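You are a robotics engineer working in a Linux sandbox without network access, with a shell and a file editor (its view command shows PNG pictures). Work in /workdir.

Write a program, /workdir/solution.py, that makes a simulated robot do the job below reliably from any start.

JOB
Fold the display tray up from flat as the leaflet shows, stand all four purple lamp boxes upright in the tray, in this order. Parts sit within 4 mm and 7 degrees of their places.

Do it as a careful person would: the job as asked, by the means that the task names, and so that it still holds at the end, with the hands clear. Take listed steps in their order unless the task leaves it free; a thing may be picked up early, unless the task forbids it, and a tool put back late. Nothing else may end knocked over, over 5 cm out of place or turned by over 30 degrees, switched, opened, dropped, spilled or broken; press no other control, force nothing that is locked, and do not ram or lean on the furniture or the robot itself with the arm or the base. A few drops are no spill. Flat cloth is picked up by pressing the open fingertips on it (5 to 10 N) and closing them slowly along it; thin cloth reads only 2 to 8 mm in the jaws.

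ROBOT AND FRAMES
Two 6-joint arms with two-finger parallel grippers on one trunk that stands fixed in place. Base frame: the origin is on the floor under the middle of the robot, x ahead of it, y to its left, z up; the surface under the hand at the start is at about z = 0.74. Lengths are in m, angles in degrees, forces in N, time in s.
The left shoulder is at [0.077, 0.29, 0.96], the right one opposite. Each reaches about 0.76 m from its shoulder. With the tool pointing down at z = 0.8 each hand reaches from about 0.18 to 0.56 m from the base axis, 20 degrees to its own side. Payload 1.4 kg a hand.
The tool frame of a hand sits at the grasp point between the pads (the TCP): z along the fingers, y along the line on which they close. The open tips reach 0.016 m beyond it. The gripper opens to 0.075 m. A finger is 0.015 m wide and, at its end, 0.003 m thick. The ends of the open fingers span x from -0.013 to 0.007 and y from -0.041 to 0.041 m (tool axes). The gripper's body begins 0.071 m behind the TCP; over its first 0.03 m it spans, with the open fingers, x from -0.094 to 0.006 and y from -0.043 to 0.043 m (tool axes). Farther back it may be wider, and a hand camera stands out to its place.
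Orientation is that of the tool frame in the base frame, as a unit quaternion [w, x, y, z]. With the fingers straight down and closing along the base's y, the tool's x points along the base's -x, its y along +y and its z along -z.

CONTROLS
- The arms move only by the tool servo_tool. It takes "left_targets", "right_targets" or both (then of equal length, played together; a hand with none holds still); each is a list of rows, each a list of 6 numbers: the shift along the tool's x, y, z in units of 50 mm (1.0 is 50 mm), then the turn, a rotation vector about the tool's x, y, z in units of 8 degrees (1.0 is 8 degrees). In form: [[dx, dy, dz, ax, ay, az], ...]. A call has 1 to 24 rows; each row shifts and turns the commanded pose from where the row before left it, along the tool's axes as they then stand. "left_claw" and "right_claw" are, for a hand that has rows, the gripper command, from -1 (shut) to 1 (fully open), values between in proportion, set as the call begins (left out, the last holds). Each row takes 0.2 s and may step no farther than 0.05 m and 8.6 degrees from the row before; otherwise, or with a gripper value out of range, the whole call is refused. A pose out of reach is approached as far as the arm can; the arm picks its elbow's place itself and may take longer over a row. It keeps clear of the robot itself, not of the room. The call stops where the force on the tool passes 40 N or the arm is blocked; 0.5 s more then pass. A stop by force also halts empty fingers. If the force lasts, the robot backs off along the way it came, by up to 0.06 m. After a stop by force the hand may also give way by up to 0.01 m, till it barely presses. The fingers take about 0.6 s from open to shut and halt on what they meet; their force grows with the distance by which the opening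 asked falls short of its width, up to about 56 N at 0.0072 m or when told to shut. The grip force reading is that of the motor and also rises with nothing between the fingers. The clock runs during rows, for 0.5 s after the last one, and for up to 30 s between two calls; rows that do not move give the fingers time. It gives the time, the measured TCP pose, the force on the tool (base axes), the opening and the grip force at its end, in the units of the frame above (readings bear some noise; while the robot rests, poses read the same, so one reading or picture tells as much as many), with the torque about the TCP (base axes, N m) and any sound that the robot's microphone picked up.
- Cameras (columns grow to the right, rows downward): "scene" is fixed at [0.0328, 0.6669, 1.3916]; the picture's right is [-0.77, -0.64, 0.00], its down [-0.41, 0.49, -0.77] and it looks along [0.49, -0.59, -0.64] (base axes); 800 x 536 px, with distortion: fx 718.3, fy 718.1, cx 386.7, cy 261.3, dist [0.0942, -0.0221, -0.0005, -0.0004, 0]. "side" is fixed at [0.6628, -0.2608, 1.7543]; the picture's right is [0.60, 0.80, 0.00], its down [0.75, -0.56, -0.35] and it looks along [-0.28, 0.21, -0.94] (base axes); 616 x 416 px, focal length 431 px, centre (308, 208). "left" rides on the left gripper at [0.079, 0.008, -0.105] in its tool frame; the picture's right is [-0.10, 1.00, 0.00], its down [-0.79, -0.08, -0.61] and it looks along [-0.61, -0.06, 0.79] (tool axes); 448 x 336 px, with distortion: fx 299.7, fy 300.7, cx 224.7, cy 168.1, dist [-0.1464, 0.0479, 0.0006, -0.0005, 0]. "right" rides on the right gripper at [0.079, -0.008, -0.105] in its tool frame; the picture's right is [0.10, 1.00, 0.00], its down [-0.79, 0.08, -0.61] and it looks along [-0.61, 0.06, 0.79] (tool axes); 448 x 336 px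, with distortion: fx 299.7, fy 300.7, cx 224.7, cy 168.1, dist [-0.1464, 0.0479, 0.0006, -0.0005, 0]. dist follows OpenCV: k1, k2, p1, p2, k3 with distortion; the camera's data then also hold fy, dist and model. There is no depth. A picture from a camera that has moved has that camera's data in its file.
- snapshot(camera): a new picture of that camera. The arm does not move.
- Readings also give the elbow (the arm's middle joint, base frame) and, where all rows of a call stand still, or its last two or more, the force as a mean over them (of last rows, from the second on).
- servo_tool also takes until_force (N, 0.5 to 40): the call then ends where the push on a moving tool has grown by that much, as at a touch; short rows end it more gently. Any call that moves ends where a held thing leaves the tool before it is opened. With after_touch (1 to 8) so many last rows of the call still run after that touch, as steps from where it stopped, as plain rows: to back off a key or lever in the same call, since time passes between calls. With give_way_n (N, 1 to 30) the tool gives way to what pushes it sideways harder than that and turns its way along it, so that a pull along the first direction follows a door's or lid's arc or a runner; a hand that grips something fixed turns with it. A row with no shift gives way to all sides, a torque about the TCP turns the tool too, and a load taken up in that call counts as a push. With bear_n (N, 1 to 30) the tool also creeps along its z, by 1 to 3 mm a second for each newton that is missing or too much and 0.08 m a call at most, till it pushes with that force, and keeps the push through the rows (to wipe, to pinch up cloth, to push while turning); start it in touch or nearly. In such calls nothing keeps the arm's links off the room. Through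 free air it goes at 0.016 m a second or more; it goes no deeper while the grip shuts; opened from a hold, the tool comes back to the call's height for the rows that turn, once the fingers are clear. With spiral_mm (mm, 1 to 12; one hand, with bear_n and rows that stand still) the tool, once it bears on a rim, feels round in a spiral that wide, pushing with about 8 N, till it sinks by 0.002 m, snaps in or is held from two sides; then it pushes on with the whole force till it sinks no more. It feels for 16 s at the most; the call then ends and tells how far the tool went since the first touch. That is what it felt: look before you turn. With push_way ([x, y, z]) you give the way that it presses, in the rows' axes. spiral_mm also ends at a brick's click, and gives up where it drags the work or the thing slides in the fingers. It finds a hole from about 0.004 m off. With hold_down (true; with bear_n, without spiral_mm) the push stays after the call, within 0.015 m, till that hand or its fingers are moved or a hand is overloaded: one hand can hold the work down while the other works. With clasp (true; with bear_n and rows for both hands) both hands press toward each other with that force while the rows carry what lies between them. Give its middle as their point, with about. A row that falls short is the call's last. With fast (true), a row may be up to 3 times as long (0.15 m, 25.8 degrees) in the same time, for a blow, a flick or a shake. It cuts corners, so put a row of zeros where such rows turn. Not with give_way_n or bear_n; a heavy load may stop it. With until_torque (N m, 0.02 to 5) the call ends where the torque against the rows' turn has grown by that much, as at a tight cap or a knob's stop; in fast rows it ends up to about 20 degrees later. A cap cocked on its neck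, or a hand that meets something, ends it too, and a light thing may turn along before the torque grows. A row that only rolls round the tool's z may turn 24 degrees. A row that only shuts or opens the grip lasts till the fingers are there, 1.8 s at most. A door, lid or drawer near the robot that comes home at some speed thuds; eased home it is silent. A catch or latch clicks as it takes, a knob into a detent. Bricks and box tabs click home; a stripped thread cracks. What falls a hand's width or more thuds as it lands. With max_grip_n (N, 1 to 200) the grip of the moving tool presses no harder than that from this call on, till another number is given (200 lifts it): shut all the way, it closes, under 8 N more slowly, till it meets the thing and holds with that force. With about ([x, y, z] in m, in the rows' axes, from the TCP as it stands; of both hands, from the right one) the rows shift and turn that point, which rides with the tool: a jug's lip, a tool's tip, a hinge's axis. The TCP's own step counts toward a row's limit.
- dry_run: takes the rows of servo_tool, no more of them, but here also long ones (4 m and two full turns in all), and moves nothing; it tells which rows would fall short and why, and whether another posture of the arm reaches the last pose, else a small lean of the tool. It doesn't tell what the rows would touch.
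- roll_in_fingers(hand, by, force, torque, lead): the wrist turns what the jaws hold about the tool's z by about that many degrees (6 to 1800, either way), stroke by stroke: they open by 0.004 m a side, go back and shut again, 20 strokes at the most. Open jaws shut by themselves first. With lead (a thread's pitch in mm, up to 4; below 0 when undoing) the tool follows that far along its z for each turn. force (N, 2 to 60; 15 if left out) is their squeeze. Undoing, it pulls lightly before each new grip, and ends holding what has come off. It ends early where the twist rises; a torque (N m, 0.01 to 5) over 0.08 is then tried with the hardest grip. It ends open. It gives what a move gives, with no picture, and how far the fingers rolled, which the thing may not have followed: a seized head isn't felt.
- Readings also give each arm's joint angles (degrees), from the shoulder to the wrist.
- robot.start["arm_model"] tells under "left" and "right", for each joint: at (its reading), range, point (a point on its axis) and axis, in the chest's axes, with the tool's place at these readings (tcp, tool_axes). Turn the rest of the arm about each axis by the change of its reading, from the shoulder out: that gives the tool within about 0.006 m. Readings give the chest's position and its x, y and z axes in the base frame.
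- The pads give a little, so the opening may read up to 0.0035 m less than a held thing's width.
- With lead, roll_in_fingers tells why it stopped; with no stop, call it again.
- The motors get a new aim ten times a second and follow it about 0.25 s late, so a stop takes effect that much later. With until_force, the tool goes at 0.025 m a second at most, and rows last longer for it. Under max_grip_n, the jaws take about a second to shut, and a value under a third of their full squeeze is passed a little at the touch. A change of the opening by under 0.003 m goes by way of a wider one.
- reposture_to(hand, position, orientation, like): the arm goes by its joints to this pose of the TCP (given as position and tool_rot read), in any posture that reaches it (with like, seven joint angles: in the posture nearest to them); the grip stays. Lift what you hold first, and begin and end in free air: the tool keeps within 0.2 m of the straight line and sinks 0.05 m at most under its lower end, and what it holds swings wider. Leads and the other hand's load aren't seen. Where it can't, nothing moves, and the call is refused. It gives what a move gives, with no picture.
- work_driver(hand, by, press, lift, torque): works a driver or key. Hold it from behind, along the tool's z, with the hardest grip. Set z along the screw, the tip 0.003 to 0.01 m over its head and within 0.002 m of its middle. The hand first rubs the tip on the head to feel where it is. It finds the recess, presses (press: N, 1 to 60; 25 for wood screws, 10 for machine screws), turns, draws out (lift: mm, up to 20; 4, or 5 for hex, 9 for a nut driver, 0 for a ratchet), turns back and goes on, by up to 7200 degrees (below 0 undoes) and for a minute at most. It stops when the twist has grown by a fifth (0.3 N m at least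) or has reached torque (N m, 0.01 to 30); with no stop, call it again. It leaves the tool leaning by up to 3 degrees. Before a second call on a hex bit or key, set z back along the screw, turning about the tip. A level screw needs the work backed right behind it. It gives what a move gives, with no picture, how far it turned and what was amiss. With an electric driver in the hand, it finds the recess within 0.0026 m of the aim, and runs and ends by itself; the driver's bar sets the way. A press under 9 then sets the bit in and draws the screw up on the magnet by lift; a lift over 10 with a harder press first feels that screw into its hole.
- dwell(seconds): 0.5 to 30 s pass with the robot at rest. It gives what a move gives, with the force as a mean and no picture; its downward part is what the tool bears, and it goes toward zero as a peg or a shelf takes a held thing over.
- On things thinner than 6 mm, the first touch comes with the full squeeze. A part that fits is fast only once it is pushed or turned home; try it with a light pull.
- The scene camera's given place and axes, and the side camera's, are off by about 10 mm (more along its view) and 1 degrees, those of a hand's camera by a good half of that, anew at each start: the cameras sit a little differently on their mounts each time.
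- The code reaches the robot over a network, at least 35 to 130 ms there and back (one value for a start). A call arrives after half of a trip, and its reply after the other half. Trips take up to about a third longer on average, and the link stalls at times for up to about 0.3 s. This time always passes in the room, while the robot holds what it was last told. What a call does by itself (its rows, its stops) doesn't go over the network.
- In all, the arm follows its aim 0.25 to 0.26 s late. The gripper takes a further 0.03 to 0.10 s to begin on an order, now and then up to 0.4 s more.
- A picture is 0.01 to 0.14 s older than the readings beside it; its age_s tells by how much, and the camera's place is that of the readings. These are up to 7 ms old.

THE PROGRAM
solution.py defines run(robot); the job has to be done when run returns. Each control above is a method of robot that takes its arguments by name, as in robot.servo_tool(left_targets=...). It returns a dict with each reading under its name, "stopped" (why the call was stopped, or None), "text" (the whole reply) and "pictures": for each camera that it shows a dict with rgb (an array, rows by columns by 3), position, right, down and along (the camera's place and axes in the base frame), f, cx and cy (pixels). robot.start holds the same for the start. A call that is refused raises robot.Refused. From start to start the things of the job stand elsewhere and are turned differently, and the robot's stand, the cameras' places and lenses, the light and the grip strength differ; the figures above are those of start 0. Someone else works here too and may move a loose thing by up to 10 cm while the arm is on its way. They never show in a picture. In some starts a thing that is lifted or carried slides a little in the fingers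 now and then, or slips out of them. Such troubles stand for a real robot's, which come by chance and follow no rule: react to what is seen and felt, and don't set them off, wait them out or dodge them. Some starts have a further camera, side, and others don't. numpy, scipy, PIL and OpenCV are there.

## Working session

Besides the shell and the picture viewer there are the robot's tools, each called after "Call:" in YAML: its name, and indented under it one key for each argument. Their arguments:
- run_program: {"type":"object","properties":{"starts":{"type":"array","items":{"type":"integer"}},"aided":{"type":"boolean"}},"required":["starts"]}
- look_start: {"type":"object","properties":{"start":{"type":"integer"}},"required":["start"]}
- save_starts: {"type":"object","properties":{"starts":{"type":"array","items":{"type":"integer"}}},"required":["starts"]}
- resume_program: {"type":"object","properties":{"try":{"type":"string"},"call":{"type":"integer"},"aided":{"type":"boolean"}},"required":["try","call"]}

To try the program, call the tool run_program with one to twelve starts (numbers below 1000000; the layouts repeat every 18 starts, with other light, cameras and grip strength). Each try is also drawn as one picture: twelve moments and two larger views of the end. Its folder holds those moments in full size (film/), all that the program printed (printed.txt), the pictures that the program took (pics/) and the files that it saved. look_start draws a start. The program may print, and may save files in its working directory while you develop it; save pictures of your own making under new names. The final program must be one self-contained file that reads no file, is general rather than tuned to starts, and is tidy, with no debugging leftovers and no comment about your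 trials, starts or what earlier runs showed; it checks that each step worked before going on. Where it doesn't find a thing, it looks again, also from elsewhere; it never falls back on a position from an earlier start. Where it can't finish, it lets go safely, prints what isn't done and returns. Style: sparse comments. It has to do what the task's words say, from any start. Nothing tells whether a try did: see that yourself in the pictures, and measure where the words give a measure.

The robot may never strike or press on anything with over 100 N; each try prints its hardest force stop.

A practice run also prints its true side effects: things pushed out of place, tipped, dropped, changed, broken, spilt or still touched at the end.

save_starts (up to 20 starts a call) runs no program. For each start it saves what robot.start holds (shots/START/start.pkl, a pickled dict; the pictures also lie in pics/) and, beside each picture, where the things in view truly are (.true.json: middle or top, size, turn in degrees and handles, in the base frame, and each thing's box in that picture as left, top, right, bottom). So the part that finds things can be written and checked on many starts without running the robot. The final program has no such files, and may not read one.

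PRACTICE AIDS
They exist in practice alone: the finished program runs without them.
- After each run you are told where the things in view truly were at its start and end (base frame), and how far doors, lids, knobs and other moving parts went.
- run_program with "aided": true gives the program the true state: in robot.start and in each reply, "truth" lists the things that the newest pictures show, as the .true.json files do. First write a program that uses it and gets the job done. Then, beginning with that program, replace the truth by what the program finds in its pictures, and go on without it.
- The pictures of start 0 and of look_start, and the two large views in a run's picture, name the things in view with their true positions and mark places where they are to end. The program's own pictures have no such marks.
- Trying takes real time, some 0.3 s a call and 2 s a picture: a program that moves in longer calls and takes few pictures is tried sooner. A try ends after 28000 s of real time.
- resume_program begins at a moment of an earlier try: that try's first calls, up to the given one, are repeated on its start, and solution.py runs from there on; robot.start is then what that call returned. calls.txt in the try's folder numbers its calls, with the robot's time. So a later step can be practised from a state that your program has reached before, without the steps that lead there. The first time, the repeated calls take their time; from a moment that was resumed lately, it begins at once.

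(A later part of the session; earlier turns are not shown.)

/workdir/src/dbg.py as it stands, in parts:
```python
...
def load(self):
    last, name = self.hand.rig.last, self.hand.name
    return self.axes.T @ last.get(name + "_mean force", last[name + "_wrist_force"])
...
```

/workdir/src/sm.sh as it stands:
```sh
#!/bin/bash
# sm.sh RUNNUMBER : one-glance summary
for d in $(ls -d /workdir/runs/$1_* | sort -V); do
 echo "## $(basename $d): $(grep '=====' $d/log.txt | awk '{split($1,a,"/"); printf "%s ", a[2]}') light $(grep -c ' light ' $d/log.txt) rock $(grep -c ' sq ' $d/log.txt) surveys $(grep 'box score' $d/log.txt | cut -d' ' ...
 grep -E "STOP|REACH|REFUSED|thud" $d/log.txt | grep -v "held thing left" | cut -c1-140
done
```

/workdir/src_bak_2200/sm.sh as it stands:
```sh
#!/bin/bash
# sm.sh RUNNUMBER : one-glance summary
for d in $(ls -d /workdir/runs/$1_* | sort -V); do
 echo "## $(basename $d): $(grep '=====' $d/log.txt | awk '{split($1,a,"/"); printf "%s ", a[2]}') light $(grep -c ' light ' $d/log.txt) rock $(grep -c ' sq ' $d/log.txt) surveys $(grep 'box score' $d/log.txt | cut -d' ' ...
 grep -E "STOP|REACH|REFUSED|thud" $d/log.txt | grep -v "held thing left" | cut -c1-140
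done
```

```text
truly, at the end (base frame, m): display tray middle [0.386, -0.022, 0.741], turned -89.0 degrees; purple lamp box middle [0.386, 0.008, 0.791], turned -180.0 degrees; purple lamp box middle [0.384, 0.067, 0.791], turned 92.0 degrees; purple lamp box middle [0.387, -0.111, 0.791], turned 91.0 degrees; purple lamp box middle [0.386, -0.057, 0.791], turned 91.0 degrees; display tray right wall top middle [0.388, -0.144, 0.794], turned to 91.1 degrees (shut 90.0, open 0.0); display tray right front ear middle [0.362, -0.145, 0.766], turned to 89.4 degrees (shut 90.0, open 0.0); display tray right outer wall middle [0.388, -0.148, 0.768], turned to 89.5 degrees (shut 90.0, open 0.0); display tray left wall top middle [0.384, 0.101, 0.795], turned to 89.9 degrees (shut 90.0, open 0.0); display tray right inner wall middle [0.388, -0.141, 0.769], turned to 88.1 degrees (shut 90.0, open 0.0); display tray left front ear middle [0.358, 0.1, 0.766], turned to 89.9 degrees (shut 90.0, open 0.0); display tray left outer wall middle [0.384, 0.104, 0.768], turned to 89.5 degrees (shut 90.0, open 0.0); display tray right back ear middle [0.414, -0.144, 0.766], turned to 89.4 degrees (shut 90.0, open 0.0); display tray left inner wall middle [0.384, 0.097, 0.769], turned to 89.4 degrees (shut 90.0, open 0.0); display tray left back ear middle [0.41, 0.101, 0.766], turned to 89.9 degrees (shut 90.0, open 0.0); display tray front wall middle [0.34, -0.022, 0.768], turned to 91.4 degrees (shut 90.0, open 0.0)
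truly, parts that move: display tray right front ear turns from 90 (shut) to 0 (open) degrees: 0 at the start, -13.5 to 167.7 on the way, 89.4 at the end; display tray right wall top turns from 90 (shut) to 0 (open) degrees: -0 at the start, -0.4 to 98.1 on the way, 91.1 at the end; display tray right outer wall turns from 90 (shut) to 0 (open) degrees: 0 at the start, 0 to 90.7 on the way, 89.5 at the end; display tray left front ear turns from 90 (shut) to 0 (open) degrees: 0 at the start, -13.5 to 163.2 on the way, 89.9 at the end; display tray right inner wall turns from 90 (shut) to 0 (open) degrees: -0 at the start, -0 to 111.3 on the way, 88.1 at the end; display tray front wall turns from 90 (shut) to 0 (open) degrees: -0 at the start, -0 to 143 on the way, 91.4 at the end; display tray right back ear turns from 90 (shut) to 0 (open) degrees: 0 at the start, -1.9 to 157.1 on the way, 89.4 at the end; display tray left outer wall turns from 90 (shut) to 0 (open) degrees: 0 at the start, 0 to 90.9 on the way, 89.5 at the end

start 48: the program ran to its end; ended at 842 s after 473 calls; force stops 0; side effects: none; picture: runs/061_start48/film.png
truly, at the start (base frame, m): display tray middle [0.434, -0.17, 0.741], turned -110.0 degrees; purple lamp box middle [0.433, 0.214, 0.788], turned 74.0 degrees; purple lamp box middle [0.613, 0.187, 0.788], turned -77.0 degrees; purple lamp box middle [0.265, -0.244, 0.788], turned -109.0 degrees; purple lamp box middle [0.598, -0.22, 0.788], turned 24.0 degrees; display tray front wall middle [0.365, -0.145, 0.741], turned to -0.0 degrees (shut 90.0, open 0.0); display tray right front ear middle [0.317, -0.279, 0.741], turned to 0.0 degrees (shut 90.0, open 0.0); display tray right outer wall middle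 [0.381, -0.313, 0.741], turned to 0.0 degrees (shut 90.0, open 0.0); display tray right wall top middle [0.37, -0.341, 0.741], turned to -0.0 degrees (shut 90.0, open 0.0); display tray back wall middle [0.502, -0.196, 0.741], turned to -0.0 degrees (shut 90.0, open 0.0); display tray right back ear middle [0.451, -0.329, 0.741], turned to 0.0 degrees (shut 90.0, open 0.0); display tray right inner wall middle [0.36, -0.369, 0.741], turned to -0.0 degrees (shut 90.0, open 0.0); display tray left front ear middle [0.416, -0.012, 0.741], turned to 0.0 degrees (shut 90.0, open 0.0); display tray left outer wall middle [0.487, -0.027, 0.741], turned to 0.0 degrees (shut 90.0, open 0.0); display tray left back ear middle [0.55, -0.062, 0.741], turned to 0.0 degrees (shut 90.0, open 0.0); display tray left wall top middle [0.497, 0.001, 0.741], turned to -0.0 degrees (shut 90.0, open 0.0)
truly, at the end (base frame, m): display tray middle [0.335, -0.002, 0.741], turned -89.0 degrees; purple lamp box middle [0.332, 0.031, 0.791], turned 0.0 degrees; purple lamp box middle [0.332, 0.087, 0.791], turned -179.0 degrees; purple lamp box middle [0.335, -0.092, 0.791], turned -89.0 degrees; purple lamp box middle [0.334, -0.033, 0.791], turned 1.0 degrees; display tray right wall top middle [0.337, -0.125, 0.795], turned to 90.2 degrees (shut 90.0, open 0.0); display tray left wall top middle [0.333, 0.121, 0.794], turned to 91.2 degrees (shut 90.0, open 0.0); display tray right front ear middle [0.311, -0.125, 0.766], turned to 89.9 degrees (shut 90.0, open 0.0); display tray right outer wall middle [0.337, -0.128, 0.768], turned to 89.5 degrees (shut 90.0, open 0.0); display tray right inner wall middle [0.337, -0.121, 0.769], turned to 89.1 degrees (shut 90.0, open 0.0); display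 tray left outer wall middle [0.333, 0.124, 0.768], turned to 89.5 degrees (shut 90.0, open 0.0); display tray left front ear middle [0.307, 0.12, 0.766], turned to 90.0 degrees (shut 90.0, open 0.0); display tray right back ear middle [0.363, -0.124, 0.766], turned to 89.9 degrees (shut 90.0, open 0.0); display tray left inner wall middle [0.333, 0.117, 0.769], turned to 88.0 degrees (shut 90.0, open 0.0); display tray left back ear middle [0.359, 0.121, 0.766], turned to 89.7 degrees (shut 90.0, open 0.0); display tray front wall middle [0.289, -0.003, 0.768], turned to 91.4 degrees (shut 90.0, open 0.0)
truly, parts that move: display tray front wall turns from 90 (shut) to 0 (open) degrees: -0 at the start, -0 to 144.1 on the way, 91.4 at the end; display tray right front ear turns from 90 (shut) to 0 (open) degrees: 0 at the start, -17 to 169.8 on the way, 89.9 at the end; display tray right outer wall turns from 90 (shut) to 0 (open) degrees: 0 at the start, 0 to 90.7 on the way, 89.5 at the end; display tray right wall top turns from 90 (shut) to 0 (open) degrees: -0 at the start, -0.1 to 98.2 on the way, 90.2 at the end; display tray back wall turns from 90 (shut) to 0 (open) degrees: -0 at the start, -0 to 135.4 on the way, 91.4 at the end; display tray right back ear turns from 90 (shut) to 0 (open) degrees: 0 at the start, -1.3 to 157.7 on the way, 89.9 at the end; display tray right inner wall turns from 90 (shut) to 0 (open) degrees: -0 at the start, -0.1 to 111 on the way, 89.1 at the end; display tray left front ear turns from 90 (shut) to 0 (open) degrees: 0 at the start, -17 to 168.6 on the way, 90 at the end

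start 49: the program ran to its end; ended at 843 s after 478 calls; force stops 0; side effects: none; picture: runs/061_start49/film.png
truly, at the start (base frame, m): display tray middle [0.457, -0.028, 0.741], turned -87.0 degrees; purple lamp box middle [0.603, 0.226, 0.788], turned 28.0 degrees; purple lamp box middle [0.534, 0.383, 0.788], turned -4.0 degrees; purple lamp box middle [0.338, -0.356, 0.788], turned 146.0 degrees; purple lamp box middle [0.614, -0.165, 0.788], turned -142.0 degrees; display tray front wall middle [0.383, -0.032, 0.741], turned to -0.0 degrees (shut 90.0, open 0.0); display tray right front ear middle [0.392, -0.174, 0.741], turned to 0.0 degrees (shut 90.0, open 0.0); display tray right outer wall middle [0.464, -0.181, 0.741], turned to 0.0 degrees (shut 90.0, open 0.0); display tray right wall top middle [0.465, -0.21, 0.741], turned to -0.0 degrees (shut 90.0, open 0.0); display tray left front ear middle [0.378, 0.11, 0.741], turned to 0.0 degrees (shut 90.0, open 0.0); display tray right inner wall middle [0.467, -0.239, 0.741], turned to -0.0 degrees (shut 90.0, open 0.0); display tray back wall middle [0.53, -0.025, 0.741], turned to -0.0 degrees (shut 90.0, open 0.0); display tray right back ear middle [0.535, -0.167, 0.741], turned to 0.0 degrees (shut 90.0, open 0.0); display tray left outer wall middle [0.449, 0.124, 0.741], turned to 0.0 degrees (shut 90.0, open 0.0); display tray left inner wall middle [0.446, 0.183, 0.741], turned to -0.0 degrees (shut 90.0, open 0.0); display tray left wall top middle [0.448, 0.154, 0.741], turned to -0.0 degrees (shut 90.0, open 0.0)
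truly, at the end (base frame, m): display tray middle [0.369, -0.013, 0.741], turned -90.0 degrees; purple lamp box middle [0.369, 0.075, 0.791], turned -90.0 degrees; purple lamp box middle [0.368, 0.019, 0.791], turned 0.0 degrees; purple lamp box middle [0.368, -0.042, 0.791], turned 180.0 degrees; purple lamp box middle [0.366, -0.102, 0.791], turned -180.0 degrees; display tray right wall top middle [0.368, -0.136, 0.794], turned to 90.9 degrees (shut 90.0, open 0.0); display tray left wall top middle [0.37, 0.11, 0.795], turned to 89.7 degrees (shut 90.0, open 0.0); display tray right front ear middle [0.342, -0.135, 0.766], turned to 89.6 degrees (shut 90.0, open 0.0); display tray right outer wall middle [0.368, -0.139, 0.768], turned to 89.5 degrees (shut 90.0, open 0.0); display tray right inner wall middle [0.368, -0.132, 0.769], turned to 88.3 degrees (shut 90.0, open 0.0); display tray left front ear middle [0.344, 0.11, 0.766], turned to 90.0 degrees (shut 90.0, open 0.0); display tray left outer wall middle [0.37, 0.113, 0.768], turned to 89.5 degrees (shut 90.0, open 0.0); display tray right back ear middle [0.394, -0.136, 0.766], turned to 89.4 degrees (shut 90.0, open 0.0); display tray left inner wall middle [0.37, 0.106, 0.769], turned to 89.5 degrees (shut 90.0, open 0.0); display tray left back ear middle [0.396, 0.109, 0.766], turned to 90.0 degrees (shut 90.0, open 0.0); display tray front wall middle [0.323, -0.013, 0.768], turned to 91.4 degrees (shut 90.0, open 0.0)
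truly, parts that move: display tray front wall turns from 90 (shut) to 0 (open) degrees: -0 at the start, -0 to 143.9 on the way, 91.4 at the end; display tray right front ear turns from 90 (shut) to 0 (open) degrees: 0 at the start, -16.4 to 161 on the way, 89.6 at the end; display tray right outer wall turns from 90 (shut) to 0 (open) degrees: 0 at the start, 0 to 90.6 on the way, 89.5 at the end; display tray right wall top turns from 90 (shut) to 0 (open) degrees: -0 at the start, -0.1 to 98.5 on the way, 90.9 at the end; display tray left front ear turns from 90 (shut) to 0 (open) degrees: 0 at the start, -16.4 to 167.8 on the way, 90 at the end; display tray right inner wall turns from 90 (shut) to 0 (open) degrees: -0 at the start, -0.1 to 111.4 on the way, 88.3 at the end; display tray back wall turns from 90 (shut) to 0 (open) degrees: -0 at the start, -0 to 134 on the way, 91.4 at the end; display tray right back ear turns from 90 (shut) to 0 (open) degrees: 0 at the start, -0.1 to 155.6 on the way, 89.4 at the end

start 50: the program ran to its end; ended at 806 s after 445 calls; force stops 0; side effects: none; picture: runs/061_start50/film.png
truly, at the start (base frame, m): display tray middle [0.448, 0.009, 0.741], turned -82.0 degrees; purple lamp box middle [0.368, 0.335, 0.788], turned -58.0 degrees; purple lamp box middle [0.492, 0.457, 0.788], turned -49.0 degrees; purple lamp box middle [0.254, -0.219, 0.788], turned -87.0 degrees; purple lamp box middle [0.563, -0.341, 0.788], turned 0.0 degrees; display tray right front ear middle [0.398, -0.142, 0.741], turned to 0.0 degrees (shut 90.0, open 0.0); display tray front wall middle [0.376, -0.002, 0.741], turned to -0.0 degrees (shut 90.0, open 0.0); display tray left front ear middle [0.357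, 0.139, 0.741], turned to 0.0 degrees (shut 90.0, open 0.0); display tray right outer wall middle [0.47, -0.142, 0.741], turned to 0.0 degrees (shut 90.0, open 0.0); display tray right wall top middle [0.474, -0.172, 0.741], turned to -0.0 degrees (shut 90.0, open 0.0); display tray right inner wall middle [0.478, -0.2, 0.741], turned to -0.0 degrees (shut 90.0, open 0.0); display tray left wall top middle [0.422, 0.189, 0.741], turned to -0.0 degrees (shut 90.0, open 0.0); display tray left outer wall middle [0.426, 0.16, 0.741], turned to 0.0 degrees (shut 90.0, open 0.0); display tray left inner wall middle [0.418, 0.218, 0.741], turned to -0.0 degrees (shut 90.0, open 0.0); display tray right back ear middle [0.539, -0.122, 0.741], turned to 0.0 degrees (shut 90.0, open 0.0); display tray left back ear middle [0.498, 0.16, 0.741], turned to 0.0 degrees (shut 90.0, open 0.0)
truly, at the end (base frame, m): display tray middle [0.386, -0.006, 0.741], turned -88.0 degrees; purple lamp box middle [0.382, 0.083, 0.791], turned -88.0 degrees; purple lamp box middle [0.384, 0.024, 0.791], turned -89.0 degrees; purple lamp box middle [0.389, -0.041, 0.791], turned 3.0 degrees; purple lamp box middle [0.39, -0.095, 0.791], turned 92.0 degrees; display tray right wall top middle [0.391, -0.129, 0.794], turned to 90.6 degrees (shut 90.0, open 0.0); display tray left wall top middle [0.381, 0.117, 0.795], turned to 90.3 degrees (shut 90.0, open 0.0); display tray right outer wall middle [0.392, -0.132, 0.768], turned to 89.5 degrees (shut 90.0, open 0.0); display tray left front ear middle [0.356, 0.115, 0.766], turned to 90.0 degrees (shut 90.0, open 0.0); display tray left outer wall middle [0.381, 0.12, 0.768], turned to 89.5 degrees (shut 90.0, open 0.0); display tray right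 inner wall middle [0.391, -0.125, 0.769], turned to 88.7 degrees (shut 90.0, open 0.0); display tray left inner wall middle [0.382, 0.113, 0.769], turned to 88.9 degrees (shut 90.0, open 0.0); display tray right back ear middle [0.417, -0.127, 0.766], turned to 89.7 degrees (shut 90.0, open 0.0); display tray left back ear middle [0.407, 0.117, 0.766], turned to 90.0 degrees (shut 90.0, open 0.0); display tray front wall middle [0.341, -0.008, 0.768], turned to 91.4 degrees (shut 90.0, open 0.0); display tray back wall middle [0.432, -0.004, 0.768], turned to 91.4 degrees (shut 90.0, open 0.0)
truly, parts that move: display tray right front ear turns from 90 (shut) to 0 (open) degrees: 0 at the start, -13.7 to 162.7 on the way, 89.7 at the end; display tray front wall turns from 90 (shut) to 0 (open) degrees: -0 at the start, -0 to 143.1 on the way, 91.4 at the end; display tray left front ear turns from 90 (shut) to 0 (open) degrees: 0 at the start, -13.7 to 163.5 on the way, 90 at the end; display tray right outer wall turns from 90 (shut) to 0 (open) degrees: 0 at the start, 0 to 90.7 on the way, 89.5 at the end; display tray right wall top turns from 90 (shut) to 0 (open) degrees: -0 at the start, -0 to 97.6 on the way, 90.6 at the end; display tray right inner wall turns from 90 (shut) to 0 (open) degrees: -0 at the start, -0 to 111.3 on the way, 88.7 at the end; display tray left wall top turns from 90 (shut) to 0 (open) degrees: -0 at the start, -0 to 97.7 on the way, 90.3 at the end; display tray left outer wall turns from 90 (shut) to 0 (open) degrees: 0 at the start, 0 to 90.8 on the way, 89.5 at the end
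```

```bash
cd /workdir/src && ./sm.sh 061; ls -t /workdir/runs | head -3
```

```text
## 061_start39: 0 19 127 244 347 527 640 686 881  light 3 rock 2 surveys 1 takes 9 | 
165/295   STOP stopped in row 3 (left hand): the force on the tool passed its limit at 40 N (the readings are from after the stop); the comm
## 061_start40: 0 18 83 172 256 433 541 586 741  light 2 rock 2 surveys 1 takes 6 | 
## 061_start41: 0 18 143 262 347 523 629 673 824  light 2 rock 3 surveys 2 takes 8 | 
## 061_start42: 0 19 549 671 784 967 1079 1126 1304  light 2 rock 4 surveys 11 takes 18 | 
## 061_start43: 0 18 103 240 327 510 624 671 826  light 2 rock 3 surveys 1 takes 7 | 
162/288   STOP stopped in row 3 (left hand): the force on the tool passed its limit at 40 N (the readings are from after the stop); the comm
## 061_start44: 0 19 131 294 378 563 681 728 911  light 3 rock 4 surveys 2 takes 8 | 
197/340   STOP stopped in row 3 (left hand): the force on the tool passed its limit at 40 N (the readings are from after the stop); the comm
## 061_start45: 0 19 127 242 357 540 658 705 946  light 3 rock 3 surveys 2 takes 8 | 
## 061_start46: 0 18 156 300 441 620 729 775 944  light 2 rock 4 surveys 2 takes 8 | 
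145/228   STOP stopped in row 1 (left hand): the force on the tool passed its limit at 40 N (the readings are from after the stop); the comm
203/332   STOP stopped (left hand): the force on the tool passed its limit at 40 N (the readings are from after the stop); the commanded pos
## 061_start47: 0 18 121 250 361 544 656 703 866  light 2 rock 3 surveys 1 takes 8 | 
119/202   STOP stopped in row 1 (left hand): the force on the tool passed its limit at 40 N (the readings are from after the stop); the comm
## 061_start48: 0 19 101 240 349 525 634 680 835  light 2 rock 3 surveys 1 takes 7 | 
## 061_start49: 0 18 96 232 354 528 634 679 836  light 2 rock 4 surveys 1 takes 7 | 
## 061_start50: 0 18 101 215 303 482 593 639 799  light 2 rock 2 surveys 1 takes 7 | 
061_start42
061_start46
061_start45
```

```bash
cd /workdir/src && sed -n '1,/raising the front/p' ../runs/061_start42/log.txt | grep -v "box score" | cut -c1-170 | head -130
```

```text
0/0 ===== finding the blank and the boxes |  T[0.389, -0.17, -13, 0] [0. 0. 0. 0. 0. 0. 0. 0. 0.] [0. 0. 0. 0. 0. 0. 0. 0. 0.]
17/19 mount left [-0.633 -1.322 -8.228 -0.064]
17/19 mount right [-0.643 -0.412 -0.029  0.007]
17/19 discover [(808, array([  0.376,  -0.18 , -12.   ])), (548, array([  0.388,  -0.192, -12.   ])), (389, array([  0.328,  -0.144, -18.   ])), (385, array([  0.364,  -0
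17/19 fit r sur 1 hits 205 sh 0.98  [0.397 -0.170 -12.9] |  T[0.389, -0.17, -13, 0]
17/19 fit r sur 2 hits 152 sh 0.99  [0.393 -0.170 -13.2] |  T[0.389, -0.17, -13, 0]
17/19 fit l sur 5 hits 143 sh 1.00  [0.394 -0.174 -14.4] |  T[0.389, -0.17, -13, 0]
17/19 fit r sur 9 hits 127 sh 0.97  [0.395 -0.173 -13.7] |  T[0.389, -0.17, -13, 0]
17/19 fit l sur 1 hits 107 sh 0.99  [0.396 -0.174 -13.8] |  T[0.389, -0.17, -13, 0]
17/19 fit r sur 2 hits 58 sh 1.00  [0.395 -0.173 -13.8] |  T[0.389, -0.17, -13, 0]
17/19 edge 0.16000000000000006 0.5850000000000004 [ 0.385  0.    20.   ] [0.37 0.   0.  ]
17/19 ===== clearing room to work |  T[0.389, -0.17, -13, 0] [-0.1 -1.  -0.5 -2.9 -0.9 -3.9 -0.  -0.5 -0.2] [-1.3 -0.1 -0.6 -0.3  1.4 -0.8 -0.2 -0.8  0.1]
20/34 face 1.00 [ 0.432 -0.449 37.5  ] err [-1.1 -5.7] yaw -2 z 0.788 tilt 0
20/34 plan right yaw -52 lean 12 (array([ 0.43 , -0.505]), np.float64(-28.988822521191505))
22/37 face 1.00 [ 0.435 -0.45  37.5  ] err [ 1.9 -7.1] yaw -2 z 0.788 tilt 0
23/39 down [0.6 1.7 2.8]
25/42 took [250.772 109.878] [ 0.436 -0.449 37.5  ] 0.0526 err [ 1.5 -5.7] yaw -2 z 0.788 tilt 0
28/47 reach -0.004 [  0.43   -0.504 -28.989] [-0.7 -0.1 -4.3] err [ 0.4 -6.6] yaw -1 z 0.789 tilt 0
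31/50 parked 1.00 [  0.43   -0.504 -28.989] err [ 0.4 -6.6] yaw -1 z 0.788 tilt 0
33/53 face 1.00 [ 0.25  -0.394 33.   ] err [ 1. -2.] yaw -1 z 0.788 tilt 0
34/53 dry every row is in reach
34/53 plan right yaw -57 lean 12 (array([ 0.25 , -0.505]), np.float64(-47.17474411461001))
36/56 face 1.00 [ 0.251 -0.395 33.   ] err [ 2.4 -3.4] yaw -1 z 0.788 tilt 0
37/58 down [ 0.  -0.8  1.3]
39/60 took [251.213 110.718] [ 0.251 -0.396 33.   ] 0.0523 err [ 2.4 -4. ] yaw -1 z 0.789 tilt 0
42/66 reach -0.004 [  0.251  -0.505 -47.175] [-0.1  0.3 -4.6] err [-0.5 -5. ] yaw -1 z 0.788 tilt 0
45/69 parked 1.00 [  0.251  -0.504 -47.175] err [ 0.2 -5.3] yaw -1 z 0.788 tilt 0
48/76 face 1.00 [ 0.38   0.143 25.5  ] err [14.6 -5.3] yaw -0 z 0.788 tilt 0
48/76 plan left yaw 26 lean 12 (array([0.565, 0.26 ]), np.float64(-4.528824236932434))
50/80 face 1.00 [ 0.382  0.143 25.5  ] err [16.9 -5.3] yaw -0 z 0.788 tilt 0
51/82 down [ 0.2 -1.9  3.3]
53/84 took [242.081 101.42 ] [ 0.383  0.142 25.5  ] 0.0526 err [17.4 -5.7] yaw -0 z 0.789 tilt 0
56/90 reach -0.004 [ 0.573  0.259 -4.529] [-2.  -0.  -7.1] err [20.1 -6.9] yaw -2 z 0.789 tilt 0
59/93 parked 1.00 [ 0.575  0.258 -4.529] err [22.4 -8.3] yaw -2 z 0.788 tilt 0
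61/97 face 1.00 [ 0.222  0.152 73.5  ] err [14.  -2.7] yaw -0 z 0.788 tilt 0
62/97 dry left hand would fall short: row 1, 2 (row 1: the arm would meet the robot's body; short by 0.006 m and 2.0 degrees; no clear posture reaches the last pose from 
63/97 dry left hand would fall short: row 1, 2 (row 1: the arm would meet the robot's body; short by 0.029 m and 13.0 degrees; no clear posture reaches the last pose from
64/97 dry left hand would fall short: row 2 (row 2: the arm would meet the robot's body; short by 0.061 m and 2.0 degrees; no clear posture reaches the last pose from her
65/97 dry left hand would fall short: row 1, 2 (row 1: the arm would meet the robot's body; short by 0.046 m and 23.0 degrees; no clear posture reaches the last pose from
66/97 dry left hand would fall short: row 1, 2 (row 1: the arm would meet the robot's body; short by 0.008 m and 8.0 degrees; no clear posture reaches the last pose from 
67/97 dry left hand would fall short: row 1, 2 (row 1: the arm would meet the robot's body; short by 0.012 m and 13.0 degrees; no clear posture reaches the last pose from
68/97 dry left hand would fall short: row 1, 2 (row 1: the arm would meet the robot's body; short by 0.016 m and 17.0 degrees; no clear posture reaches the last pose from
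69/97 dry left hand would fall short: row 1, 2 (row 1: the arm would meet the robot's body; short by 0.057 m and 32.0 degrees; no clear posture reaches the last pose from
71/100 dry right hand would fall short: row 1, 2 (row 1: the arm would meet the robot's body; short by 0.003 m and 0.0 degrees; no clear posture reaches the last pose fro
72/100 dry every row is in reach
72/100 plan right yaw -16 lean 0 (array([ 0.34 , -0.565]), np.float64(-43.423449944816234))
74/105 face 1.00 [ 0.22   0.157 73.5  ] err [11.7  1.7] yaw -0 z 0.788 tilt 0
75/107 down [ 1.6 -0.1  3.3]
77/109 took None [ 0.22   0.157 73.5  ] 0.0526 err [11.7  1.7] yaw -0 z 0.789 tilt 0
97/137 face 1.00 [ 0.222  0.151 72.   ] err [14.  -3.6] yaw -2 z 0.788 tilt 0
98/137 dry left hand would fall short: row 1, 2 (row 1: the arm would meet the robot's body; short by 0.007 m and 3.0 degrees; no clear posture reaches the last pose from
99/137 dry left hand would fall short: row 1, 2 (row 1: the arm would meet the robot's body; short by 0.028 m and 13.0 degrees; no clear posture reaches the last pose fro
100/137 dry left hand would fall short: row 2 (row 2: the arm would meet the robot's body; short by 0.061 m and 2.0 degrees; no clear posture reaches the last pose from h
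101/137 dry left hand would fall short: row 1, 2 (row 1: the arm would meet the robot's body; short by 0.045 m and 23.0 degrees; no clear posture reaches the last pose fr
102/137 dry left hand would fall short: row 1, 2 (row 1: the arm would meet the robot's body; short by 0.007 m and 8.0 degrees; no clear posture reaches the last pose fro
103/137 dry left hand would fall short: row 1, 2 (row 1: the arm would meet the robot's body; short by 0.012 m and 12.0 degrees; no clear posture reaches the last pose fr
104/137 dry left hand would fall short: row 1, 2 (row 1: the arm would meet the robot's body; short by 0.016 m and 17.0 degrees; no clear posture reaches the last pose fr
105/137 dry left hand would fall short: row 1, 2 (row 1: the arm would meet the robot's body; short by 0.056 m and 32.0 degrees; no clear posture reaches the last pose fr
106/137 dry left hand would fall short: row 2 (row 2: the arm would meet the robot's body; short by 0.059 m and 0.0 degrees; no clear posture reaches the last pose from h
108/141 dry right hand would fall short: row 1, 2 (row 1: the arm would meet the robot's body; short by 0.006 m and 1.0 degrees; no clear posture reaches the last pose fr
109/141 dry right hand would fall short: row 1, 2 (row 1: the arm would meet the robot's body; short by 0.033 m and 4.0 degrees; no clear posture reaches the last pose fr
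110/141 dry right hand would fall short: row 1, 2 (row 1: the arm would meet the robot's body; short by 0.113 m and 14.0 degrees; no clear posture reaches the last pose f
111/141 dry right hand would fall short: row 1, 2 (row 1: the arm would meet the robot's body; short by 0.031 m and 2.0 degrees; no clear posture reaches the last pose fr
112/141 dry right hand would fall short: row 1, 2 (row 1: the arm would meet the robot's body; short by 0.054 m and 4.0 degrees; no clear posture reaches the last pose fr
113/141 dry right hand would fall short: row 2 (row 2: the arm would meet the robot's body; short by 0.036 m and 0.0 degrees; no clear posture reaches the last pose from 
114/141 dry right hand would fall short: row 3, 4 (row 3: the arm would meet the robot's body; short by 0.359 m and 22.0 degrees; another posture of the arm reaches the l
115/141 dry right hand would fall short: row 1, 2, 3, 4 (row 1: the arm would meet the other arm; short by 0.02 m and 4.0 degrees; another posture of the arm reaches the 
116/141 dry right hand would fall short: row 2 (row 2: the arm would meet the robot's body; short by 0.022 m and 0.0 degrees; no clear posture reaches the last pose from 
117/141 dry every row is in reach
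117/141 plan right yaw -18 lean 0 (array([ 0.34 , -0.565]), np.float64(-43.423449944816234))
119/146 face 1.00 [ 0.219  0.156 73.5  ] err [11.   0.8] yaw -0 z 0.788 tilt 0
120/149 down [ 0.8 -1.3 -0.4]
122/151 took None [ 0.219  0.156 73.5  ] 0.0526 err [12.   2.8] yaw -0 z 0.789 tilt 0
142/178 face 1.00 [ 0.221  0.15  72.   ] err [14.3 -3.2] yaw -2 z 0.788 tilt 0
143/178 dry left hand would fall short: row 1, 2 (row 1: the arm would meet the robot's body; short by 0.007 m and 3.0 degrees; no clear posture reaches the last pose fro
144/178 dry left hand would fall short: row 1, 2 (row 1: the arm would meet the robot's body; short by 0.028 m and 13.0 degrees; no clear posture reaches the last pose fr
145/178 dry left hand would fall short: row 2 (row 2: the arm would meet the robot's body; short by 0.062 m and 2.0 degrees; no clear posture reaches the last pose from h
146/178 dry left hand would fall short: row 1, 2 (row 1: the arm would meet the robot's body; short by 0.045 m and 24.0 degrees; no clear posture reaches the last pose fr
147/178 dry left hand would fall short: row 1, 2 (row 1: the arm would meet the robot's body; short by 0.008 m and 8.0 degrees; no clear posture reaches the last pose fro
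148/178 dry left hand would fall short: row 1, 2 (row 1: the arm would meet the robot's body; short by 0.012 m and 13.0 degrees; no clear posture reaches the last pose fr
149/178 dry left hand would fall short: row 1, 2 (row 1: the arm would meet the robot's body; short by 0.017 m and 17.0 degrees; no clear posture reaches the last pose fr
150/178 dry left hand would fall short: row 1, 2 (row 1: the arm would meet the robot's body; short by 0.056 m and 32.0 degrees; no clear posture reaches the last pose fr
152/182 dry right hand would fall short: row 1, 2 (row 1: the arm would meet the robot's body; short by 0.008 m and 1.0 degrees; no clear posture reaches the last pose fr
153/182 dry right hand would fall short: row 1, 2 (row 1: the arm would meet the robot's body; short by 0.036 m and 4.0 degrees; no clear posture reaches the last pose fr
154/182 dry right hand would fall short: row 1, 2 (row 1: the arm would meet the robot's body; short by 0.034 m and 2.0 degrees; no clear posture reaches the last pose fr
155/182 dry right hand would fall short: row 1, 2 (row 1: the arm would meet the robot's body; short by 0.116 m and 14.0 degrees; no clear posture reaches the last pose f
156/182 dry right hand would fall short: row 1, 2 (row 1: the arm would meet the robot's body; short by 0.059 m and 5.0 degrees; no clear posture reaches the last pose fr
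157/182 dry right hand would fall short: row 2 (row 2: the arm would meet the robot's body; short by 0.037 m and 0.0 degrees; no clear posture reaches the last pose from 
158/182 dry right hand would fall short: row 3, 4 (row 3: the arm would meet the robot's body; short by 0.358 m and 22.0 degrees; another posture of the arm reaches the l
159/182 dry right hand would fall short: row 1, 2, 3, 4 (row 1: the arm would meet the other arm; short by 0.017 m and 4.0 degrees; another posture of the arm reaches the
160/182 dry right hand would fall short: row 2 (row 2: the arm would meet the robot's body; short by 0.023 m and 0.0 degrees; no clear posture reaches the last pose from 
161/182 dry every row is in reach
161/182 plan right yaw -18 lean 0 (array([ 0.34 , -0.565]), np.float64(-43.423449944816234))
163/188 face 1.00 [ 0.218  0.154 73.5  ] err [11.3  1.2] yaw -0 z 0.788 tilt 0
164/190 down [ 1.4 -0.9  1.5]
166/192 took None [ 0.218  0.154 73.5  ] 0.0526 err [11.3  2.2] yaw -0 z 0.789 tilt 0
186/219 face 1.00 [ 0.221  0.148 72.   ] err [13.6 -3.8] yaw -2 z 0.788 tilt 0
187/219 dry left hand would fall short: row 1, 2 (row 1: the arm would meet the robot's body; short by 0.008 m and 3.0 degrees; no clear posture reaches the last pose fro
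188/219 dry left hand would fall short: row 1, 2 (row 1: the arm would meet the robot's body; short by 0.028 m and 13.0 degrees; no clear posture reaches the last pose fr
189/219 dry left hand would fall short: row 2 (row 2: the arm would meet the robot's body; short by 0.062 m and 2.0 degrees; no clear posture reaches the last pose from h
190/219 dry left hand would fall short: row 1, 2 (row 1: the arm would meet the robot's body; short by 0.044 m and 23.0 degrees; no clear posture reaches the last pose fr
191/219 dry left hand would fall short: row 1, 2 (row 1: the arm would meet the robot's body; short by 0.008 m and 9.0 degrees; no clear posture reaches the last pose fro
192/219 dry left hand would fall short: row 1, 2 (row 1: the arm would meet the robot's body; short by 0.012 m and 13.0 degrees; no clear posture reaches the last pose fr
193/219 dry left hand would fall short: row 1, 2 (row 1: the arm would meet the robot's body; short by 0.017 m and 18.0 degrees; no clear posture reaches the last pose fr
194/219 dry left hand would fall short: row 1, 2 (row 1: the arm would meet the robot's body; short by 0.056 m and 32.0 degrees; no clear posture reaches the last pose fr
196/223 dry right hand would fall short: row 1, 2 (row 1: the arm would meet the robot's body; short by 0.008 m and 1.0 degrees; no clear posture reaches the last pose fr
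197/223 dry right hand would fall short: row 1, 2 (row 1: the arm would meet the robot's body; short by 0.035 m and 4.0 degrees; no clear posture reaches the last pose fr
198/223 dry right hand would fall short: row 1, 2 (row 1: the arm would meet the robot's body; short by 0.035 m and 2.0 degrees; no clear posture reaches the last pose fr
199/223 dry right hand would fall short: row 1, 2 (row 1: the arm would meet the robot's body; short by 0.114 m and 14.0 degrees; no clear posture reaches the last pose f
200/223 dry right hand would fall short: row 1, 2 (row 1: the arm would meet the robot's body; short by 0.061 m and 5.0 degrees; no clear posture reaches the last pose fr
201/223 dry right hand would fall short: row 2 (row 2: the arm would meet the robot's body; short by 0.037 m and 0.0 degrees; no clear posture reaches the last pose from 
202/223 dry right hand would fall short: row 3, 4 (row 3: the arm would meet the robot's body; short by 0.28 m and 17.0 degrees; another posture of the arm reaches the la
203/223 dry right hand would fall short: row 2 (row 2: the arm would meet the robot's body; short by 0.023 m and 0.0 degrees; no clear posture reaches the last pose from 
204/223 dry right hand would fall short: row 1, 2, 3, 4 (row 1: the arm would meet the other arm; short by 0.015 m and 3.0 degrees; another posture of the arm reaches the
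205/223 dry every row is in reach
205/223 plan right yaw -18 lean 0 (array([ 0.34 , -0.565]), np.float64(-43.423449944816234))
207/229 face 1.00 [ 0.218  0.153 73.5  ] err [10.6  0.6] yaw -0 z 0.788 tilt 0
208/231 down [ 2.5 -0.7  1.4]
210/233 took None [ 0.218  0.153 73.5  ] 0.0526 err [11.6  2.6] yaw -0 z 0.788 tilt 0
230/260 face 1.00 [ 0.221  0.147 73.5  ] err [14.6 -3.4] yaw -0 z 0.788 tilt 0
231/260 dry left hand would fall short: row 1, 2 (row 1: the arm would meet the robot's body; short by 0.007 m and 3.0 degrees; no clear posture reaches the last pose fro
232/260 dry left hand would fall short: row 1, 2 (row 1: the arm would meet the robot's body; short by 0.023 m and 11.0 degrees; no clear posture reaches the last pose fr
233/260 dry left hand would fall short: row 2 (row 2: the arm would meet the robot's body; short by 0.062 m and 2.0 degrees; no clear posture reaches the last pose from h
234/260 dry left hand would fall short: row 1, 2 (row 1: the arm would meet the robot's body; short by 0.043 m and 23.0 degrees; no clear posture reaches the last pose fr
235/260 dry left hand would fall short: row 1, 2 (row 1: the arm would meet the robot's body; short by 0.008 m and 8.0 degrees; no clear posture reaches the last pose fro
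236/260 dry left hand would fall short: row 1, 2 (row 1: the arm would meet the robot's body; short by 0.012 m and 13.0 degrees; no clear posture reaches the last pose fr
237/260 dry left hand would fall short: row 1, 2 (row 1: the arm would meet the robot's body; short by 0.017 m and 18.0 degrees; no clear posture reaches the last pose fr
238/260 dry left hand would fall short: row 1, 2 (row 1: the arm would meet the robot's body; short by 0.055 m and 33.0 degrees; no clear posture reaches the last pose fr
240/264 dry right hand would fall short: row 1, 2 (row 1: the arm would meet the robot's body; short by 0.003 m and 0.0 degrees; no clear posture reaches the last pose fr
241/264 dry right hand would fall short: row 1, 2 (row 1: the arm would meet the robot's body; short by 0.032 m and 4.0 degrees; no clear posture reaches the last pose fr
```

```bash
cd /workdir/src && sed -n '1,/raising the front/p' ../runs/061_start42/log.txt | grep -v -E "box score| dry " | tail -n +62 | cut -c1-130 | grep -E "plan|took|parked|=====|down"; ls ../runs/061_start42/pics | head -40 | tr '\n' ' '; python3 - <<'E'
import pickle
s=pickle.load(open('/workdir/runs/061_start42/shots.pkl','rb'))
print([(i,x['call'],x['hand'][0],x['by'][0]) for i,x in enumerate(s[:45]) if x['by'][0]!='survey'])
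E
```

```text
296/313 down [ 2.  -0.7 -1.2]
298/316 took None [ 0.217  0.151 73.5  ] 0.0526 err [10.9  2. ] yaw -0 z 0.788 tilt 0
337/347 plan right yaw -16 lean 0 (array([ 0.34 , -0.565]), np.float64(-43.423449944816234))
340/354 down [ 2.3 -0.3 -0.1]
342/357 took None [ 0.217  0.15  73.5  ] 0.0526 err [10.9  1.3] yaw -0 z 0.788 tilt 0
384/388 plan right yaw -16 lean 0 (array([ 0.34 , -0.565]), np.float64(-43.423449944816234))
387/396 down [ 2.1 -1.2 -0.4]
389/398 took None [ 0.217  0.15  73.5  ] 0.0526 err [10.9  2.3] yaw -0 z 0.789 tilt 0
432/429 plan right yaw -16 lean 0 (array([ 0.34 , -0.565]), np.float64(-43.423449944816234))
435/438 down [ 1.2 -0.7 -0.1]
437/440 took None [ 0.217  0.15  73.5  ] 0.0526 err [11.9  3.3] yaw -0 z 0.789 tilt 0
482/471 plan left yaw -16 lean 12 (array([0.55 , 0.365]), np.float64(7.556344056439557))
485/478 down [1.3 0.9 0.5]
487/481 took None [ 0.222  0.143 73.5  ] 0.0526 err [15.5 -7.1] yaw -2 z 0.789 tilt 0
523/510 plan right yaw -16 lean -12 (array([ 0.205, -0.595]), np.float64(-63.82471001824005))
526/519 down [ 1.5 -1.1  0.3]
528/521 took None [ 0.214  0.151 73.5  ] 0.0526 err [8.9 3. ] yaw -0 z 0.789 tilt 0
535/537 parked 1.00 [  0.218  -0.597 -63.825] err [-3.1 -1.3] yaw -1 z 0.788 tilt 0
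540/549 ===== raising the front wall |  T[0.389, -0.17, -13, 0] [-0.4  0.1 -0.8 -3.3 -0.6 -3.9  0.1 -0.7 -0. ] [-1.9 -0.1 -0.6 -0.
000_left.json 000_left.png 000_right.json 000_right.png 000_scene.json 000_scene.png 000_side.json 000_side.png 004_left.json 004_left.png 005_right.json 005_right.png 008_left.json 008_left.png 009_right.json 009_right.png 011_left.json 011_left.png 012_right.json 012_right.png 015_left.json 015_left.png 016_right.json 016_right.png 018_left.json 018_left.png 019_right.json 019_right.png 024_right.json 024_right.png 027_right.json 027_right.png 030_right.json 030_right.png 038_right.json 038_right.png 040_right.json 040_right.png 044_right.json 044_right.png [(10, 20, 'r', 'sight'), (11, 22, 'r', 'sight'), (12, 25, 'r', 'take'), (13, 31, 'r', 'put_on_table'), (14, 33, 'r', 'sight'), (15, 36, 'r', 'sight'), (16, 39, 'r', 'take'), (17, 45, 'r', 'put_on_table'), (18, 48, 'l', 'sight'), (19, 50, 'l', 'sight'), (20, 53, 'l', 'take'), (21, 59, 'l', 'put_on_table'), (22, 61, 'l', 'sight'), (23, 74, 'r', 'sight'), (24, 77, 'r', 'take'), (35, 97, 'l', 'sight'), (36, 119, 'r', 'sight'), (37, 122, 'r', 'take')]
```

```bash
cd /workdir/src && python3 - <<'E'
import pickle,glob,cv2,numpy as np
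d='/workdir/runs/061_start42/'
s=pickle.load(open(d+'shots.pkl','rb'))
fs=sorted(f for f in glob.glob(d+'pics/*.png') if not f.split('/')[-1].startswith('000'))
print(len(s),len(fs))
idx=[i for i,x in enumerate(s) if x['by'][0]=='take']
print([(i,s[i]['call'],s[i]['hand'],fs[i].split('/')[-1] if i<len(fs) else None) for i in idx])
sel=[idx[2],idx[3],idx[12],idx[13]]
ims=[cv2.imread(fs[i]) for i in sel if i<len(fs)]
cv2.imwrite('/tmp/a.png',np.hstack(ims))
E
```

```text
228 228
[(12, 25, 'right', '030_right.png'), (16, 39, 'right', '047_right.png'), (20, 53, 'left', '065_left.png'), (24, 77, 'right', '093_right.png'), (37, 122, 'right', '144_right.png'), (50, 166, 'right', '192_right.png'), (63, 210, 'right', '239_right.png'), (76, 254, 'right', '286_right.png'), (89, 298, 'right', '332_right.png'), (102, 342, 'right', '379_right.png'), (115, 389, 'right', '428_right.png'), (128, 437, 'right', '477_right.png'), (141, 487, 'left', '529_left.png'), (154, 528, 'right', '572_right.png'), (195, 835, 'left', '893_left.png'), (203, 859, 'right', '918_right.png'), (211, 885, 'right', '944_right.png'), (219, 913, 'right', '973_right.png')]
```

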